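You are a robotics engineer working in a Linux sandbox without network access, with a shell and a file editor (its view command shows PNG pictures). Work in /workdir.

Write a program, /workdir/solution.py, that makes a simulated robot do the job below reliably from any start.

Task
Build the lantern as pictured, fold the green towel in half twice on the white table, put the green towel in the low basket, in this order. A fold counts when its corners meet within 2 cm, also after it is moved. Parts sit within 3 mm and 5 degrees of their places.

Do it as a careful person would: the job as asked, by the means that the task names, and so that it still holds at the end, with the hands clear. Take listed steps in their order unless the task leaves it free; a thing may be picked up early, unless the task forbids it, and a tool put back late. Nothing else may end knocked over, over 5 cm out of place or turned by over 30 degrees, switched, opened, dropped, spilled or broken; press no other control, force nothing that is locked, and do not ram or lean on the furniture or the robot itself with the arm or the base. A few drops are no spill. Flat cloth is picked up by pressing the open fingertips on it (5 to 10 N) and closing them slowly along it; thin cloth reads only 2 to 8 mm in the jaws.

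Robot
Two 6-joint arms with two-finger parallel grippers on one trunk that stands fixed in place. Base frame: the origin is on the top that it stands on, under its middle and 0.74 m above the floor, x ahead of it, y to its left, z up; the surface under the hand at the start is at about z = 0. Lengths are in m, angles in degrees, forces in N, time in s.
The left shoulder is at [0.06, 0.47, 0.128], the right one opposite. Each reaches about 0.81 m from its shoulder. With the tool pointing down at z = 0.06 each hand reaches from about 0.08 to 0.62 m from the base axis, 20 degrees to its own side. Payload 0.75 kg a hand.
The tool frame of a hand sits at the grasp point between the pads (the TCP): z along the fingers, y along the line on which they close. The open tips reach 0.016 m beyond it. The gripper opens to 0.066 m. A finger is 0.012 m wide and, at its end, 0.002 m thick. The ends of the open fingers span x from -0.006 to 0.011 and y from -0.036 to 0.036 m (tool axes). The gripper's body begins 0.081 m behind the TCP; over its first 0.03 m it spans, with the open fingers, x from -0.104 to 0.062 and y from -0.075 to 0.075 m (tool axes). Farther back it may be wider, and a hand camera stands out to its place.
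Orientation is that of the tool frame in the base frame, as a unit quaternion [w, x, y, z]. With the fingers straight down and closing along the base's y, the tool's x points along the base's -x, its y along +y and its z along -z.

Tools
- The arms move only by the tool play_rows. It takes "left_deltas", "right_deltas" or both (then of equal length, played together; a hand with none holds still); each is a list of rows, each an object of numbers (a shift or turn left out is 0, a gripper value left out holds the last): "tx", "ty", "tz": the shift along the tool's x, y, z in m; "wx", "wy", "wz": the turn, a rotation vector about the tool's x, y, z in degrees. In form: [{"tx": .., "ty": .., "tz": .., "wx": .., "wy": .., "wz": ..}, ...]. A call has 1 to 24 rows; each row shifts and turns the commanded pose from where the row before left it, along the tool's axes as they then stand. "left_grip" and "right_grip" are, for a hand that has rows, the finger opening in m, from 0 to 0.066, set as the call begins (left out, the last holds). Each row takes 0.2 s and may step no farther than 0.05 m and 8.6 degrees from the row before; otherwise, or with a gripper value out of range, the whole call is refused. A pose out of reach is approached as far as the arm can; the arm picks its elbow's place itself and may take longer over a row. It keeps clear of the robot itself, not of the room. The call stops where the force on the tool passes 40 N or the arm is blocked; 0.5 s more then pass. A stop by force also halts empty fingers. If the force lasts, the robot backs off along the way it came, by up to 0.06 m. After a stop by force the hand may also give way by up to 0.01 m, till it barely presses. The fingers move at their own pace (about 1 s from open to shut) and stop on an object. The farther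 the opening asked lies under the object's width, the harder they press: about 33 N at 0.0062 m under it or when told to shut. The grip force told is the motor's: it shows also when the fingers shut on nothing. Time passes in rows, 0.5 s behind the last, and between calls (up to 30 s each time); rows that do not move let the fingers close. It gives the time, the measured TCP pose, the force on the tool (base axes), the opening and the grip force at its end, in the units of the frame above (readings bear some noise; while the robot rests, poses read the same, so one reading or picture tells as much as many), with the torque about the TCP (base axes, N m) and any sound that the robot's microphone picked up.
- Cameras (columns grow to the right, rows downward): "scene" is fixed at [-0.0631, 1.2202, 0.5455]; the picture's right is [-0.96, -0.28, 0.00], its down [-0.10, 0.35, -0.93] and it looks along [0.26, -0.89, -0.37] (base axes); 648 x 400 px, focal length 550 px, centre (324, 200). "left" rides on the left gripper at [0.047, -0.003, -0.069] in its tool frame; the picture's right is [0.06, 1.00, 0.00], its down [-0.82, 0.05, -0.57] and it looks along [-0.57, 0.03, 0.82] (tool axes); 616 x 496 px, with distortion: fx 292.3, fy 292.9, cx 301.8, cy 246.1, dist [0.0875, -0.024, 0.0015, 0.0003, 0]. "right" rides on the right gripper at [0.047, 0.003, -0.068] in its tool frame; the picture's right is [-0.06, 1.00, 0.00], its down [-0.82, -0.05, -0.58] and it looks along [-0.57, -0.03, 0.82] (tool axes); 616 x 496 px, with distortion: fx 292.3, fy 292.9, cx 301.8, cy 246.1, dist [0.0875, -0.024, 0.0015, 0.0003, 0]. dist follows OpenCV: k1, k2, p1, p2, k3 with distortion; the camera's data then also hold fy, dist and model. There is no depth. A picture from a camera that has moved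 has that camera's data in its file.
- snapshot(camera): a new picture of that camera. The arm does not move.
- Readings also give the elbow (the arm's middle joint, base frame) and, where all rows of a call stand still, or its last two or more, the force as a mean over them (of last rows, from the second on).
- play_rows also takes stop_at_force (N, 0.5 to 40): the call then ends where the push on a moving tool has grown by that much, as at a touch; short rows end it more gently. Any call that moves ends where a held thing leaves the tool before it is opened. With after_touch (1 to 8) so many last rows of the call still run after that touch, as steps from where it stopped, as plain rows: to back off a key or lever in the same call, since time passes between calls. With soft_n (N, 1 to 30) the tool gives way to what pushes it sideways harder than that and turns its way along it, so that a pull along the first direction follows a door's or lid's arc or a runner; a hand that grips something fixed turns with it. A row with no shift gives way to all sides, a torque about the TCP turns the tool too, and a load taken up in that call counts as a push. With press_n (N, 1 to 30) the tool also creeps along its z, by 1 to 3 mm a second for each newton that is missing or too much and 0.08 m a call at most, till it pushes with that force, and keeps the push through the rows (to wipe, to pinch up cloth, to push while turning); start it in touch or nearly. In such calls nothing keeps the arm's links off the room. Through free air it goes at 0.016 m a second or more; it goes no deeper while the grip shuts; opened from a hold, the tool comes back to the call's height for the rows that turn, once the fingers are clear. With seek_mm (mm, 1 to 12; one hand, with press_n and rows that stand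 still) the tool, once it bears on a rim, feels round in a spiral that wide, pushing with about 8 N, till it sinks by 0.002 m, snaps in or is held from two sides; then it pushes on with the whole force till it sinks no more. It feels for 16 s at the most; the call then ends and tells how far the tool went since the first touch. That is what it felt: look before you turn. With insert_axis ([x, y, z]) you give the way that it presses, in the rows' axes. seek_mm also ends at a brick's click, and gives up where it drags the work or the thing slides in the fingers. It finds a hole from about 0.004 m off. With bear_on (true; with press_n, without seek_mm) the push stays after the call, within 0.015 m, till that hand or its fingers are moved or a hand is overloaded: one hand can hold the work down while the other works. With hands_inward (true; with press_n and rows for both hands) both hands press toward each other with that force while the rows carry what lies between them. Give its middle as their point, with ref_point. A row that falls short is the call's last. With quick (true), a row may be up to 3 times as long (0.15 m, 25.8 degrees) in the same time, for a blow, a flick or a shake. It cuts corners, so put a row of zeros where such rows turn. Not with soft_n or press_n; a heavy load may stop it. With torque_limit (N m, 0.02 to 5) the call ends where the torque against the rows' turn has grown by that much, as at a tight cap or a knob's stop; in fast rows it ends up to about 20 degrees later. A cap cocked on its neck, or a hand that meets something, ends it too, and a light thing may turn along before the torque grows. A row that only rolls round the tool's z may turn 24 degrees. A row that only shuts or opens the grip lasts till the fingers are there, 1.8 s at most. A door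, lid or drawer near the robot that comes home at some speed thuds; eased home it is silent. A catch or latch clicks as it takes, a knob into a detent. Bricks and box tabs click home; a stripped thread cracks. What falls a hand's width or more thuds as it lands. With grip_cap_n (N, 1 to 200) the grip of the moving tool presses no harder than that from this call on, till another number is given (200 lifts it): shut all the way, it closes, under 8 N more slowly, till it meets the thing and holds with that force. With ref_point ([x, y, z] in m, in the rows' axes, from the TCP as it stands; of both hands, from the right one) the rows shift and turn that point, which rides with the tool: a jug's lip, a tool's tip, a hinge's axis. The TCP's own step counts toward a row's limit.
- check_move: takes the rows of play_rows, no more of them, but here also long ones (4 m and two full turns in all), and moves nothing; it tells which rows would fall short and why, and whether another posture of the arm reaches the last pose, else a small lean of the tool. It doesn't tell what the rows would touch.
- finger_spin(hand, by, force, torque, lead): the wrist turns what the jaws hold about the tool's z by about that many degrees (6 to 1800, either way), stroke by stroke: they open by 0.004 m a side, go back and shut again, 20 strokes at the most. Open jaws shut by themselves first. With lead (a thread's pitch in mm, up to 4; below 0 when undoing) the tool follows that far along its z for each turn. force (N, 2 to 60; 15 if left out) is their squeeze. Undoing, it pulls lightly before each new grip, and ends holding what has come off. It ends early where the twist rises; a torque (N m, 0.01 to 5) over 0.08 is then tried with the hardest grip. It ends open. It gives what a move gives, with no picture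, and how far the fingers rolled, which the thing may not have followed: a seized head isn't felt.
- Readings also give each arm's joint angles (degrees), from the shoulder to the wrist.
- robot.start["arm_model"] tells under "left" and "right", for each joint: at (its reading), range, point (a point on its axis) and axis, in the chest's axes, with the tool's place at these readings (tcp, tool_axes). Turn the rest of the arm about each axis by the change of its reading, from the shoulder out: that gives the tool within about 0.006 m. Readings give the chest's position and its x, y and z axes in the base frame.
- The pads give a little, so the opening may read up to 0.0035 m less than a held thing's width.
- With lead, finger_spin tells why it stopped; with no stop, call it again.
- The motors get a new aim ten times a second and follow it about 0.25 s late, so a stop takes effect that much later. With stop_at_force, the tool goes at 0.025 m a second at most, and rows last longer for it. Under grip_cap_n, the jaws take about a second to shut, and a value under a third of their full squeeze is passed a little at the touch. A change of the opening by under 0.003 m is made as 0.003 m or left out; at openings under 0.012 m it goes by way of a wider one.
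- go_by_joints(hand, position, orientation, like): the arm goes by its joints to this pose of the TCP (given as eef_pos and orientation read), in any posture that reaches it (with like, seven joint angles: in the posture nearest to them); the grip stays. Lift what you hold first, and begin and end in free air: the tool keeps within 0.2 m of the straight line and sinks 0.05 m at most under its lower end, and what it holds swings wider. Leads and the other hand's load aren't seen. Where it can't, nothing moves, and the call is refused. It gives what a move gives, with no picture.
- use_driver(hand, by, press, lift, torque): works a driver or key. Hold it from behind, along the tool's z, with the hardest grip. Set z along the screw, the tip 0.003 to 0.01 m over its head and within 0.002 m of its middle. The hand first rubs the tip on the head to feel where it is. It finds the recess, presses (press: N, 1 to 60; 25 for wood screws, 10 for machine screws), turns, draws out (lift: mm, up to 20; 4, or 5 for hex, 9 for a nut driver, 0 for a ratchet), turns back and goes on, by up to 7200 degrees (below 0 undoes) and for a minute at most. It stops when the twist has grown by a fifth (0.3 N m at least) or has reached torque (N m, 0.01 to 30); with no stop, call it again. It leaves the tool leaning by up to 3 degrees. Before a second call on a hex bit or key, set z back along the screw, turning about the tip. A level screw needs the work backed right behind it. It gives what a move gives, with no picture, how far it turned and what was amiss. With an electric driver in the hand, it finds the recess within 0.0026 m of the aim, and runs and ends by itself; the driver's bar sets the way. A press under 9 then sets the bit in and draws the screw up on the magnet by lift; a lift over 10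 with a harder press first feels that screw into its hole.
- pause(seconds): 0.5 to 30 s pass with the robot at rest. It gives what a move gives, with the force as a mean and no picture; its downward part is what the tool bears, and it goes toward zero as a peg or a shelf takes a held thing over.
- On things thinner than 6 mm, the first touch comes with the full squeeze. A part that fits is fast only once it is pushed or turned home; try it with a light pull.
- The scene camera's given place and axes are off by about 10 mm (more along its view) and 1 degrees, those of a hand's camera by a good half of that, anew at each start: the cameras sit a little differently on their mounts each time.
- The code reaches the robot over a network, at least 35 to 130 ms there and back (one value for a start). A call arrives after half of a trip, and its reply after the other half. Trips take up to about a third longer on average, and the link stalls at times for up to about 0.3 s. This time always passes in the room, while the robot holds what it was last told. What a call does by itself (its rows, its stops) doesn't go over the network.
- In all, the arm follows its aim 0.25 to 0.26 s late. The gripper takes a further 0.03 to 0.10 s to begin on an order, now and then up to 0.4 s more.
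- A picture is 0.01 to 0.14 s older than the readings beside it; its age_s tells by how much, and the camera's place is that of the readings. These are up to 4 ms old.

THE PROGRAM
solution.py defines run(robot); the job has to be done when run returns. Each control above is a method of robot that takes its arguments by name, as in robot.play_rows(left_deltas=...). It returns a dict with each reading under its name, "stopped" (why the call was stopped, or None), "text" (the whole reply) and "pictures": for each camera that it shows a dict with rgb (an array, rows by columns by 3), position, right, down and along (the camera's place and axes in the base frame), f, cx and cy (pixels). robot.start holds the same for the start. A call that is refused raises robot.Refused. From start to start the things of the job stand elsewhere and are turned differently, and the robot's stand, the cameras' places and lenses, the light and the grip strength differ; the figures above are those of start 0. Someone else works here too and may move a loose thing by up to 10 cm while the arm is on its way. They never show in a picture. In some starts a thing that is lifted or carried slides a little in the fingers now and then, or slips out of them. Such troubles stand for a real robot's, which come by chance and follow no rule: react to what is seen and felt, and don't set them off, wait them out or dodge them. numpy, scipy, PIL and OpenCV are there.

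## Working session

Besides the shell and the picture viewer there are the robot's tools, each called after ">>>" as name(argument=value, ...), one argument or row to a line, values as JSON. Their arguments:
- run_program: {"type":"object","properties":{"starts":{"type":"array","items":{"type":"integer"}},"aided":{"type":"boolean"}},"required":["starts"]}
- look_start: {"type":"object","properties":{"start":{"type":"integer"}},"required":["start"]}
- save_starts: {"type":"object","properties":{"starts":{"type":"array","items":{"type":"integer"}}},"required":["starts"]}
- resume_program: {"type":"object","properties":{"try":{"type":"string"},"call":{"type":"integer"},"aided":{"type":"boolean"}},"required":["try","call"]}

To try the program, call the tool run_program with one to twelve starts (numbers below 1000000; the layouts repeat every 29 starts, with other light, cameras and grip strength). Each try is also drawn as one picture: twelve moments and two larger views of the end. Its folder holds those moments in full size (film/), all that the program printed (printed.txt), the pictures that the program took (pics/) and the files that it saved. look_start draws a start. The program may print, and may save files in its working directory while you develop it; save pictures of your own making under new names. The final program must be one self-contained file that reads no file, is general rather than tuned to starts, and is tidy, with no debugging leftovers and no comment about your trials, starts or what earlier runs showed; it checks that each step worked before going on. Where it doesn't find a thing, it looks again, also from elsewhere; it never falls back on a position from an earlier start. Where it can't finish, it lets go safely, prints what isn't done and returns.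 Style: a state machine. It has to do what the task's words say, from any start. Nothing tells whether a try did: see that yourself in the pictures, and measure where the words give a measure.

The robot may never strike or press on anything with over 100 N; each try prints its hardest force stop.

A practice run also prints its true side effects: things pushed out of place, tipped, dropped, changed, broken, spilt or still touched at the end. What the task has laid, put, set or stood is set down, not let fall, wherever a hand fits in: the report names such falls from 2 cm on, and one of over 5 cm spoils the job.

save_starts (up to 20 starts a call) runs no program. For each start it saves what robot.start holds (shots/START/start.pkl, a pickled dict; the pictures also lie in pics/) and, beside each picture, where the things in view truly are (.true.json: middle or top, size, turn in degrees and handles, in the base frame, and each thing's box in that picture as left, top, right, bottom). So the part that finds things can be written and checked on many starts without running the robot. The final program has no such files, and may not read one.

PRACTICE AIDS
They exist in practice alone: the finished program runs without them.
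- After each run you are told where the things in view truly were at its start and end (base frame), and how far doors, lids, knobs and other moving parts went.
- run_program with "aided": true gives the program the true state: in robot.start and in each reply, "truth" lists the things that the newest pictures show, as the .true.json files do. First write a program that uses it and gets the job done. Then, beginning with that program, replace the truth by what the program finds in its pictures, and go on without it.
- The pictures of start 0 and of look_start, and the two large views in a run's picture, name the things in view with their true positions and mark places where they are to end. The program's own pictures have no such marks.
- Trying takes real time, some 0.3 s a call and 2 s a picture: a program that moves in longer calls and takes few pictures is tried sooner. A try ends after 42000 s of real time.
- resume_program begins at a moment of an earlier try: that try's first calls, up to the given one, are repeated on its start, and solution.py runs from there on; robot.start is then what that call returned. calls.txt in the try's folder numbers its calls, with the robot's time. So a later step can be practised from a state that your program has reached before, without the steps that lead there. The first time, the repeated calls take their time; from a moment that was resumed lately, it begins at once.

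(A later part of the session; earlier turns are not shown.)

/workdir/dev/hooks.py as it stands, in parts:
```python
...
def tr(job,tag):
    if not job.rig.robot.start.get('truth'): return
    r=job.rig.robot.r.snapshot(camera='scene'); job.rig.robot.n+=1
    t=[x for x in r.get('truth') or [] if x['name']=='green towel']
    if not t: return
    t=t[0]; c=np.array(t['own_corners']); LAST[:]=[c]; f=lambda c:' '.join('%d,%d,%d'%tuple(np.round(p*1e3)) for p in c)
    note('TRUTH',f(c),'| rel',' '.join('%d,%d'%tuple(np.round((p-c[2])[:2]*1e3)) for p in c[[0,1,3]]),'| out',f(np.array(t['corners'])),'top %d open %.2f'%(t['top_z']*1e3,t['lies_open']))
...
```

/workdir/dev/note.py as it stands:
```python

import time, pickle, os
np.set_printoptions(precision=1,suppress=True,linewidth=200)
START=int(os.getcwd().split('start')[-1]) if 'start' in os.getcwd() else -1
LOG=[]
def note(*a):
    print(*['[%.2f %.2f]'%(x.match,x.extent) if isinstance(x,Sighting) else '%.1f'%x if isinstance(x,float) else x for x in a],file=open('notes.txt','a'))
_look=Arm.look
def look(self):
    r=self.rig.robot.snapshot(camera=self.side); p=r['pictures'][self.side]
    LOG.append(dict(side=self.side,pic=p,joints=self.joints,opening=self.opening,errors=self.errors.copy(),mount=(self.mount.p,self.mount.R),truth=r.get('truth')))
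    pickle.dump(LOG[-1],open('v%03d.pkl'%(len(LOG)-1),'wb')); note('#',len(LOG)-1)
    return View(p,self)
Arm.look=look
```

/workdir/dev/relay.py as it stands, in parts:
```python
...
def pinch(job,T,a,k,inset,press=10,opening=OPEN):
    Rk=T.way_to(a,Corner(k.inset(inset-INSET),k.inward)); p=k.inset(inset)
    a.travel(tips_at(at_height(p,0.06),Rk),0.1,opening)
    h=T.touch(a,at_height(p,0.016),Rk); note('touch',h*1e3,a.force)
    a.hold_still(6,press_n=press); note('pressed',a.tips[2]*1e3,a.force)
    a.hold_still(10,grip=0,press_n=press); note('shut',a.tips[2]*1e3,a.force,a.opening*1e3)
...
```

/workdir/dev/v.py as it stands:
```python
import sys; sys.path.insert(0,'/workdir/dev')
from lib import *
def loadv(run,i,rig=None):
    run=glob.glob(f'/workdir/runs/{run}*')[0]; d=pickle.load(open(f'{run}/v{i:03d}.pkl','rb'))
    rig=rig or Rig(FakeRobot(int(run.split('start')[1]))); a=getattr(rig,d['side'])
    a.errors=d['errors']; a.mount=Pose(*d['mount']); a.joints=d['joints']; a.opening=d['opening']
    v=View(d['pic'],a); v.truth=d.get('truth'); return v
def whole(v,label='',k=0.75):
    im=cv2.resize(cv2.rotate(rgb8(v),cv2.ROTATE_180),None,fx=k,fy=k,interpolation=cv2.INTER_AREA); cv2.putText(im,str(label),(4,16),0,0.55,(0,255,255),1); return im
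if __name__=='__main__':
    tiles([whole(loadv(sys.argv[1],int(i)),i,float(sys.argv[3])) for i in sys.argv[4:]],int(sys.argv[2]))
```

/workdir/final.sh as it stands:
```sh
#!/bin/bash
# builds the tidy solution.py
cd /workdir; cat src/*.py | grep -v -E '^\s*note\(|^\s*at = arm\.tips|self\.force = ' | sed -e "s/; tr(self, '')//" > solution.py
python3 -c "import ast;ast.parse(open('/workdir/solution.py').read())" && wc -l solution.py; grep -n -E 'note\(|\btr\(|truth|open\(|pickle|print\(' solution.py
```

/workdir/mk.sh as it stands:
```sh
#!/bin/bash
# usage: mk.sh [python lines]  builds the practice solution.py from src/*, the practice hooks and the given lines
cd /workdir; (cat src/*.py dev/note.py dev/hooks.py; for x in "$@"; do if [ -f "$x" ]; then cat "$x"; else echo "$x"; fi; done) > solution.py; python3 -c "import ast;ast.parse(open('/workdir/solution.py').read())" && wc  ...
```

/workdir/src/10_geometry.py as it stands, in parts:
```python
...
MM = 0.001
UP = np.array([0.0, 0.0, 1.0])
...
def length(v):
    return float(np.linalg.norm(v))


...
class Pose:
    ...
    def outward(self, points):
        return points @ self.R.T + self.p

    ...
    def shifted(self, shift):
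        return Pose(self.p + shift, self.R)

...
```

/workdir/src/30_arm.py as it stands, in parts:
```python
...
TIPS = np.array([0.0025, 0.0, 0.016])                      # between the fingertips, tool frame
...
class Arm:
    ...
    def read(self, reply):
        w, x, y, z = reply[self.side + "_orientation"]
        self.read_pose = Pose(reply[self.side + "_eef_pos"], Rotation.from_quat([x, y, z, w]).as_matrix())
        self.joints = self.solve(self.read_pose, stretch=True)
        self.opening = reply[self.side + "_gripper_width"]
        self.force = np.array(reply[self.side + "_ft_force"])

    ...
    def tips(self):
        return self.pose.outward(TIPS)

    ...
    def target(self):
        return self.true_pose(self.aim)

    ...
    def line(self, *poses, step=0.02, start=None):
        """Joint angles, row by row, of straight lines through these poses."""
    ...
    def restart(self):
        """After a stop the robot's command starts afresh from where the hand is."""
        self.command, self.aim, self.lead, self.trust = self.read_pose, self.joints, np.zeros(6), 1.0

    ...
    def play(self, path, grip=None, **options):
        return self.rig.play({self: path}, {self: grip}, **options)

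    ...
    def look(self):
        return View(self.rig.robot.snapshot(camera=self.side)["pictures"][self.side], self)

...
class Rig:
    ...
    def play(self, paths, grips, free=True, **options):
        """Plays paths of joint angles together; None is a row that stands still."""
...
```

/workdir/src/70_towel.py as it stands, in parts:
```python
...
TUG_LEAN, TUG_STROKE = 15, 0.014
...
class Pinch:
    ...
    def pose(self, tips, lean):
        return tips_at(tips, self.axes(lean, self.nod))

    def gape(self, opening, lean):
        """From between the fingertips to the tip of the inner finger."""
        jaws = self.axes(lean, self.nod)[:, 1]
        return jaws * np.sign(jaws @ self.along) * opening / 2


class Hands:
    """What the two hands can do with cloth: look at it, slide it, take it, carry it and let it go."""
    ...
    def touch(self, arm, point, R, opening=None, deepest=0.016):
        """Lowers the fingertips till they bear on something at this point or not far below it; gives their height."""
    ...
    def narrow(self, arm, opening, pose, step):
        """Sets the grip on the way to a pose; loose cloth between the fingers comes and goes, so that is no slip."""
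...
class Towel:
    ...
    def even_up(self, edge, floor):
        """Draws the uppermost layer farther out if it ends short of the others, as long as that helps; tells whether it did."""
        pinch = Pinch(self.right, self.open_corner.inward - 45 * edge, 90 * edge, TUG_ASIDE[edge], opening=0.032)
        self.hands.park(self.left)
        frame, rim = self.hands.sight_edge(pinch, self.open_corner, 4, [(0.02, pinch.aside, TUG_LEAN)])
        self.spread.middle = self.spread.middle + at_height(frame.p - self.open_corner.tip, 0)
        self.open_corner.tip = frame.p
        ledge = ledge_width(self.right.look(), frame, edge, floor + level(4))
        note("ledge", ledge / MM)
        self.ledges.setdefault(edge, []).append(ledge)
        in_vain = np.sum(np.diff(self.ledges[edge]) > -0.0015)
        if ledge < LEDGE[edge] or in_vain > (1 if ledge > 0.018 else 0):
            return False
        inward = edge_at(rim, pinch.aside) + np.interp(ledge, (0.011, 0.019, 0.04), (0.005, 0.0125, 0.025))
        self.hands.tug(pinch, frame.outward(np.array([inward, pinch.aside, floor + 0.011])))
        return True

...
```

>>> resume_program(
  try="197_start362",
  call=426,
  aided=true,
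)

```text
start 362: the program ran to its end; ended at 736 s after 24 calls; force stops 0; side effects: none; picture: runs/199_start362/film.png
truly, at the start (base frame, m): lantern foot middle [0.416, 0.208, 0.015], turned -89.0 degrees; lantern cup middle [0.208, 0.188, 0.007], turned -88.0 degrees; lantern tealight middle [0.214, 0.041, 0.009], turned 145.0 degrees; lantern glass middle [0.154, 0.304, 0.035], turned 5.0 degrees; lantern band middle [0.316, 0.342, 0.008], turned 150.0 degrees; lantern crown middle [0.524, 0.315, 0.013], turned 101.0 degrees; green towel middle [0.388, -0.112, 0.004], its own corners [[0.251, -0.344, 0.003], [0.394, -0.221, 0.008], [0.509, 0.128, 0.003], [0.42, -0.054, 0.008]], 81% lying open; white table top [0.35, -0.1, 0.0], turned -90.0 degrees; low basket top [0.405, -0.469, 0.004], turned -91.0 degrees; leaflet middle [0.654, -0.117, 0.133], turned -86.0 degrees; laundry powder box middle [0.7, 0.25, 0.118], turned -90.0 degrees; low basket middle [0.405, -0.469, 0.034], turned -91.0 degrees
truly, at the end (base frame, m): lantern foot middle [0.4, 0.439, 0.015], turned -62.0 degrees; lantern glass middle [0.401, 0.439, 0.059], turned 52.0 degrees; lantern band middle [0.401, 0.439, 0.032], turned -180.0 degrees; lantern crown middle [0.401, 0.44, 0.1], turned 92.0 degrees; green towel middle [0.378, -0.454, 0.016], its own corners [[0.266, -0.389, 0.007], [0.258, -0.393, 0.011], [0.268, -0.389, 0.019], [0.272, -0.388, 0.025]], 26% lying open; white table top [0.35, -0.1, 0.0], turned -90.0 degrees; low basket top [0.405, -0.469, 0.004], turned -91.0 degrees; low basket middle [0.405, -0.469, 0.034], turned -91.0 degrees; parts bin middle [0.395, -0.66, 0.063], turned -90.0 degrees; fabric softener middle [0.7, -0.45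, 0.132], turned -90.0 degrees
```

```bash
cd /workdir && cut -c1-75 runs/199_start362/notes.txt | grep -v '^#'
```

```text
== even_in_basket call 426 real 0
corner [ 262.8 -388. ] 6.2 -80.8 0.92 0.94
ledge 18.0
tips [ 276.6 -410.     8.5] [-0.7 -0.8 12.6] room -22.3
TRUTH 266,-389,7 258,-393,11 268,-389,19 272,-388,25 | rel -2,0 -10,-4 4,1 
== even_in_basket call 446 real 41
corner [ 257.8 -387. ] 6.2 -83.8 0.90 0.91
ledge 15.0
TRUTH 266,-389,7 258,-393,11 268,-389,19 272,-388,25 | rel -2,0 -10,-4 4,1 
== end finish call 450 real 43
```

```bash
cd /workdir && cat > dev/p_tug.py <<'E'
def tug(self, pinch, pin):
    arm, narrower = pinch.arm, pinch.opening - TUG_STROKE
    start = pinch.pose(pin + pinch.gape(pinch.opening, TUG_LEAN), TUG_LEAN)
    arm.play(arm.line(start.shifted(UP * 0.035)), pinch.opening)
    self.touch(arm, start.outward(TIPS), start.R, deepest=0.0095)
    note("tips", (arm.target.p - start.p + pin) / MM, arm.force); arm.look(); tr(self,'')
    self.narrow(arm, narrower, arm.target.shifted(-pinch.gape(TUG_STROKE, TUG_LEAN)), 0.007); arm.look(); tr(self,''); note(arm.force)
    inner = arm.target.outward(TIPS) + pinch.gape(narrower, TUG_LEAN)
    self.narrow(arm, narrower, pinch.pose(inner - pinch.gape(narrower, 0), 0), 0.007); arm.look(); tr(self,''); note(arm.force)
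    self.narrow(arm, pinch.opening, pinch.pose(inner - pinch.gape(pinch.opening, 0), 0), 0.007); arm.look(); tr(self,''); note(arm.force)
    self.narrow(arm, pinch.opening, arm.target.shifted(UP * 0.04), 0.005)
Hands.tug=tug
E
./mk.sh BAIL=13 "UNTIL='finish'" dev/p_tug.py "resume_from({362:('197_start362',426)})"
```

```text
2379 solution.py
```

>>> resume_program(
  try="197_start362",
  call=426,
  aided=true,
)

```text
start 362: the program ran to its end; ended at 738 s after 33 calls; force stops 0; side effects: none; picture: runs/200_start362/film.png
truly, at the start (base frame, m): lantern foot middle [0.416, 0.208, 0.015], turned -89.0 degrees; lantern cup middle [0.208, 0.188, 0.007], turned -88.0 degrees; lantern tealight middle [0.214, 0.041, 0.009], turned 145.0 degrees; lantern glass middle [0.154, 0.304, 0.035], turned 5.0 degrees; lantern band middle [0.316, 0.342, 0.008], turned 150.0 degrees; lantern crown middle [0.524, 0.315, 0.013], turned 101.0 degrees; green towel middle [0.388, -0.112, 0.004], its own corners [[0.251, -0.344, 0.003], [0.394, -0.221, 0.008], [0.509, 0.128, 0.003], [0.42, -0.054, 0.008]], 81% lying open; white table top [0.35, -0.1, 0.0], turned -90.0 degrees; low basket top [0.405, -0.469, 0.004], turned -91.0 degrees; leaflet middle [0.654, -0.117, 0.133], turned -86.0 degrees; laundry powder box middle [0.7, 0.25, 0.118], turned -90.0 degrees; low basket middle [0.405, -0.469, 0.034], turned -91.0 degrees
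truly, at the end (base frame, m): lantern foot middle [0.4, 0.439, 0.015], turned -62.0 degrees; lantern glass middle [0.401, 0.439, 0.059], turned 52.0 degrees; lantern band middle [0.401, 0.439, 0.032], turned -180.0 degrees; lantern crown middle [0.401, 0.44, 0.1], turned 92.0 degrees; green towel middle [0.382, -0.455, 0.016], its own corners [[0.27, -0.389, 0.007], [0.262, -0.392, 0.011], [0.272, -0.39, 0.019], [0.277, -0.387, 0.024]], 26% lying open; white table top [0.35, -0.1, 0.0], turned -90.0 degrees; low basket top [0.405, -0.469, 0.004], turned -91.0 degrees; low basket middle [0.405, -0.469, 0.034], turned -91.0 degrees; parts bin middle [0.395, -0.66, 0.063], turned -90.0 degrees; fabric softener middle [0.7, -0.45, 0.132], turned -90.0 degrees
```

```bash
cd /workdir && cut -c1-75 runs/200_start362/notes.txt | grep -v '^#'; python3 dev/v.py 200_start362 4 0.7 2 3 4 5
```

```text
== even_in_basket call 426 real 0
corner [ 262.8 -390. ] 9.2 -80.8 0.90 0.97
ledge 19.0
tips [ 278.3 -411.9    8.5] [-0.8 -0.3 11.7]
TRUTH 275,-389,6 267,-392,11 278,-390,16 283,-389,25 | rel -3,1 -11,-2 5,1 
TRUTH 278,-389,6 270,-393,11 276,-392,17 282,-390,29 | rel 2,3 -6,-1 6,2 | 
[5.3 0.7 5.2]
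TRUTH 276,-388,7 267,-393,11 275,-392,21 283,-391,31 | rel 1,4 -8,-1 8,1 | 
[-2.2 -0.8  4.5]
TRUTH 273,-388,7 265,-391,12 277,-390,21 282,-390,29 | rel -4,2 -12,-1 5,0 
[6.5 0.4 5.3]
TRUTH 270,-389,7 262,-392,11 272,-390,19 277,-387,24 | rel -2,1 -10,-2 5,3 
== even_in_basket call 455 real 58
corner [ 261.8 -388. ] 6.2 -83.8 0.91 0.95
ledge 15.0
TRUTH 270,-389,7 262,-392,11 272,-390,19 277,-387,24 | rel -2,1 -10,-2 5,3 
== end finish call 459 real 60
```

View /workdir/out/m.png

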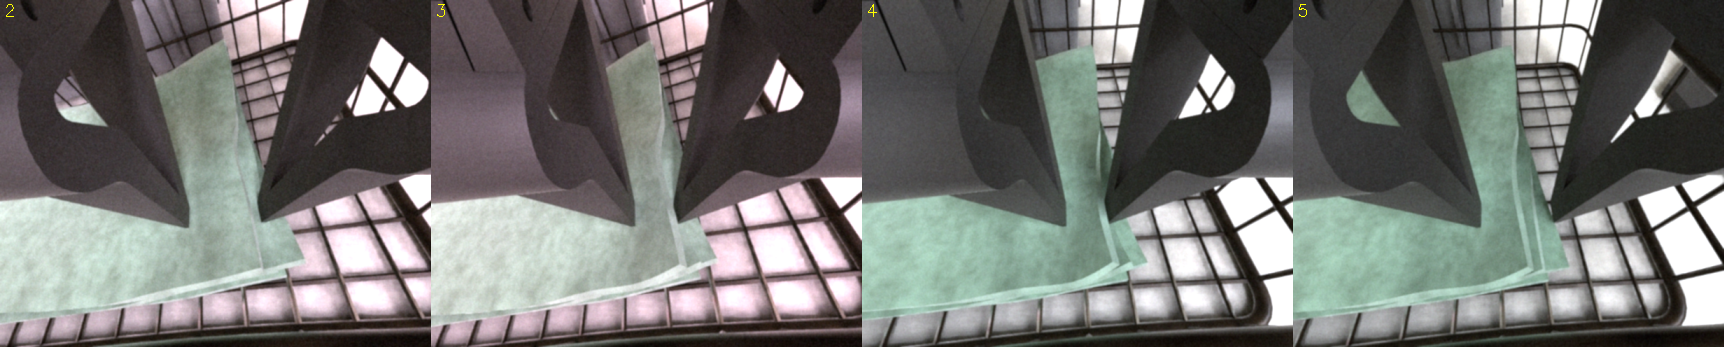

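```bash
cd /workdir && python3 - <<'E'
p='src/70_towel.py'; s=open(p).read()
def rep(a,b):
    global s
    assert s.count(a)==1,a; s=s.replace(a,b)
rep("np.interp(ledge, (0.011, 0.019, 0.04), (0.005, 0.0125, 0.025))","max(0.005, ledge - 0.02) + 0.006 * in_vain")
open(p,'w').write(s)
E
grep -A3 "== pick_up" runs/197_start371/notes.txt | cut -c1-100; n=$(grep "== pick_up" runs/197_start371/notes.txt | awk '{print $4}'); cat > dev/p_hold.py <<'E'
_slice=Hands.slice_under
def once(self,pinch,corner):
    Hands.slice_under=_slice
Hands.slice_under=once
def PATCH(job):
    for a in (job.rig.left,job.rig.right):
        a.read(job.rig.robot.start); a.restart()
    a=job.rig.right; reach=length((a.read_pose.p-a.shoulder)[:2])
    job.towel.open_corner.tip=np.array([a.tips[0]-0.04,a.tips[1]-0.04,0.01]); job.towel.spread.middle=job.towel.open_corner.tip+[0.075,0.11,-0.01]
E
./mk.sh BAIL=13 MEND=True dev/p_hold.py "resume_from({371:('197_start371',$n)})"
```

```text
== pick_up_towel call 367 real 606
# 92
corner [179.7 -11.9] 93.6 0.6 0.81 0.83
pinch right depth 38.0 edge [15.8 11.1  6.1  1.6  4.5] nod -6 touch 3.8
2376 solution.py
```

>>> resume_program(
  try="187_start371",
  call=372,
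  aided=true,
)

```text
start 371: the program ran to its end; ended at 805 s after 105 calls; force stops 0; side effects: none; picture: runs/201_start371/film.png
truly, at the start (base frame, m): lantern foot middle [0.112, 0.094, 0.015], turned -138.0 degrees; lantern cup middle [0.392, 0.319, 0.007], turned 46.0 degrees; lantern tealight middle [0.264, 0.349, 0.009], turned -99.0 degrees; lantern glass middle [0.342, 0.215, 0.035], turned -153.0 degrees; lantern band middle [0.484, 0.29, 0.008], turned -105.0 degrees; lantern crown middle [0.097, 0.332, 0.013], turned 93.0 degrees; green towel middle [0.379, -0.098, 0.004], its own corners [[0.244, -0.331, 0.003], [0.386, -0.207, 0.008], [0.499, 0.143, 0.003], [0.411, -0.039, 0.008]], 81% lying open; white table top [0.35, -0.1, 0.0], turned -90.0 degrees; low basket top [0.374, -0.463, 0.004], turned -92.0 degrees; leaflet middle [0.652, -0.12, 0.133], turned -86.0 degrees; low basket middle [0.374, -0.463, 0.034], turned -92.0 degrees; laundry powder box middle [0.7, 0.25, 0.118], turned -90.0 degrees
truly, at the end (base frame, m): lantern foot middle [0.334, 0.43, 0.015], turned -48.0 degrees; lantern glass middle [0.335, 0.431, 0.059], turned -105.0 degrees; lantern band middle [0.335, 0.43, 0.032], turned -95.0 degrees; lantern crown middle [0.335, 0.431, 0.1], turned 161.0 degrees; green towel middle [0.364, -0.453, 0.017], its own corners [[0.271, -0.372, 0.007], [0.264, -0.368, 0.014], [0.267, -0.372, 0.021], [0.265, -0.368, 0.035]], 26% lying open; white table top [0.35, -0.1, 0.0], turned -90.0 degrees; low basket top [0.374, -0.463, 0.004], turned -92.0 degrees; low basket middle [0.374, -0.463, 0.034], turned -92.0 degrees; parts bin middle [0.395, -0.66, 0.063], turned -90.0 degrees; lid middle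 [0.7, -0.45, 0.249], turned -90.0 degrees; parts bin middle [0.65, 0.46, 0.063], turned -90.0 degrees; fabric softener middle [0.7, -0.45, 0.132], turned -90.0 degrees
pick_up_towel: the lowest layer is not in the hold
Done.
```

```bash
cd /workdir && cut -c1-95 runs/201_start371/notes.txt | grep -v -E '^(room|lean)' | tr '\n' ';'
```

```text
== pick_up_towel call 367 real 0;shut 8.6;TRUTH 166,16,3 163,7,16 172,4,22 158,19,21 | rel -6,12 -9,3 -14,15 | out 163,7,16 282,-17,23 33;carried [ 0.7 -5.7  0.5] 7.6;# 0;left behind 0.0 100.0;carried [-0.5  3.1  4. ] 7.3;TROUBLE the lowest layer is not in the hold;TRUTH 171,10,12 170,3,23 166,13,28 157,25,30 | rel 5,-3 4,-10 -9,12 | out 170,3,23 278,-16,31 3;== let_go call 372 real 19;TRUTH 169,9,3 163,0,11 165,9,18 159,19,22 | rel 4,0 -2,-9 -6,10 | out 163,0,11 298,-20,20 335,1;== find_basket call 375 real 28;# 1;basket [ 380. -459.    0.] -1.5 [-0.  67.8 69.4 90.2];# 2;# 3;basket [ 377. -459.    0.] -2.5 [68.8 77.7 81.5 95. ];== look_at_towel call 382 real 39;# 4;# 5;# 6;spread 2 347.1 [248.5 101. ] -9.8 [163.6   0.2] [299.8 -30.4] [336.4 201.7] [194.3 232.4];== even_end call 390 real 48;# 7;corner [163.6   1.2] 89.2 -0.8 0.76 0.94;# 8;ledge 18.0;tips [186.8   5.9   3.5] [ 0.1 -0.3  7.9] room 405.1;TRUTH 168,1,3 163,-8,9 164,-2,16 158,4,19 | rel 4,3 -1,-6 -6,6 | out 163,-8,9 300,-25,19 332,19;== even_end call 408 real 97;# 9;corner [160.6  -6.8] 89.2 -0.8 0.82 0.95;# 10;ledge 12.0;TRUTH 168,1,3 163,-8,9 164,-2,16 158,4,19 | rel 4,3 -1,-6 -6,6 | out 163,-8,9 300,-25,19 332,19;== even_side call 412 real 99;# 11;corner [156.6  -3.8] 86.2 -3.8 0.82 0.91;# 12;ledge 0.0;TRUTH 168,1,3 163,-8,9 164,-2,16 158,4,19 | rel 4,3 -1,-6 -6,6 | out 163,-8,9 300,-25,19 332,19;== pick_up_towel call 416 real 103;# 13;corner [157.6  -4.8] 83.2 -3.8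 0.83 0.89;pinch right depth 45.0 edge [ 9.2 10.5  6.3  1.8  4.6] nod -9 touch 3.8;shut 9.2;TRUTH 159,17,13 149,14,30 152,19,36 146,25,39 | rel 7,-2 -3,-5 -6,6 | out 149,14,30 271,-17,36 ;carried [-1.2 -3.1 -3.2] 8.9;# 14;left behind 0.0 100.0;carried [-1.2  0.6 -1. ] 8.9;TRUTH 181,84,325 161,93,348 162,100,351 158,106,352 | rel 19,-16 -1,-7 -4,6 | out 170,148,303 1;== lay_in_basket call 436 real 165;carried [ 2.5 -0.1 -2.7] 8.6;# 15;basket [ 377. -450.    0.] -2.5 [ 0.  45.1 73.4 83.9];carried [ 0.   1.7 -0.9] 8.6;# 16;basket [ 377. -459.    0.] -1.0 [39.6 44.2 46.7 66.4];carried [2.7 4.8 1.6] 8.6;TRUTH 287,-380,37 302,-370,60 305,-372,64 315,-370,72 | rel -18,-8 -3,2 10,2 | out 259,-495,28 ;TRUTH 272,-375,7 267,-370,15 270,-374,20 279,-369,31 | rel 2,-1 -3,4 9,5 | out 249,-509,29 458,;== check_basket call 446 real 237;# 17;# 18;inside 339.1 -2.3;== even_in_basket call 450 real 242;# 19;corner [ 268.2 -377.6] -2.0 -92.0 0.97 0.97;# 20;ledge 14.0;tips [ 273.4 -400.6   11.5] [-1.   0.  12.2] room -17.6;TRUTH 271,-372,7 264,-368,14 267,-372,21 258,-368,54 | rel 4,0 -3,4 -9,4 | out 243,-506,23 453,;== even_in_basket call 465 real 285;# 21;corner [ 269.2 -368.6] -2.0 -98.0 0.98 0.99;# 22;ledge -3.0;TRUTH 271,-372,7 264,-368,14 267,-372,21 265,-368,35 | rel 4,0 -3,4 -2,4 | out 243,-508,21 455,;== finish call 469 real 291;== end None call 472 real 295;
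```

```bash
cd /workdir && ./final.sh && python3 dev/unused.py; rm -rf runs/18[0-5]_* runs/18[89]_* runs/19[0-6]_* runs/19[89]_* runs/200_*; df -h . | tail -1; cat dev/meas.py
```

```text
2268 solution.py
2109:            print(f"{self.state}: {trouble}")
2214:            print("check_fold: the corners do not meet")
2256:        print("Not done: " + "; ".join(undone) if undone else "Done.")
unused def run
undefined {'np', 'least_squares', 'cv2', 'Rotation'}
long [(698, 143)]
blank runs []
/dev/vda        252G   28G   54G  34% /
import sys,numpy as np,ast
for l in sys.stdin:
    if not l.strip(): continue
    n,c=l.split(None,1); c=np.array(ast.literal_eval(c))*1e3
    d=lambda k:max(np.linalg.norm((a-b)[:k]) for a in c for b in c)
    e=c-c[0]
    print(n,'xy %.1f  3d %.1f  from mean xy %.1f'%(d(2),d(3),np.linalg.norm((c-c.mean(0))[:,:2],axis=1).max()),'p',-e[1:,0].round(),'l',-e[1:,1].round(),'z',c[:,2])
```

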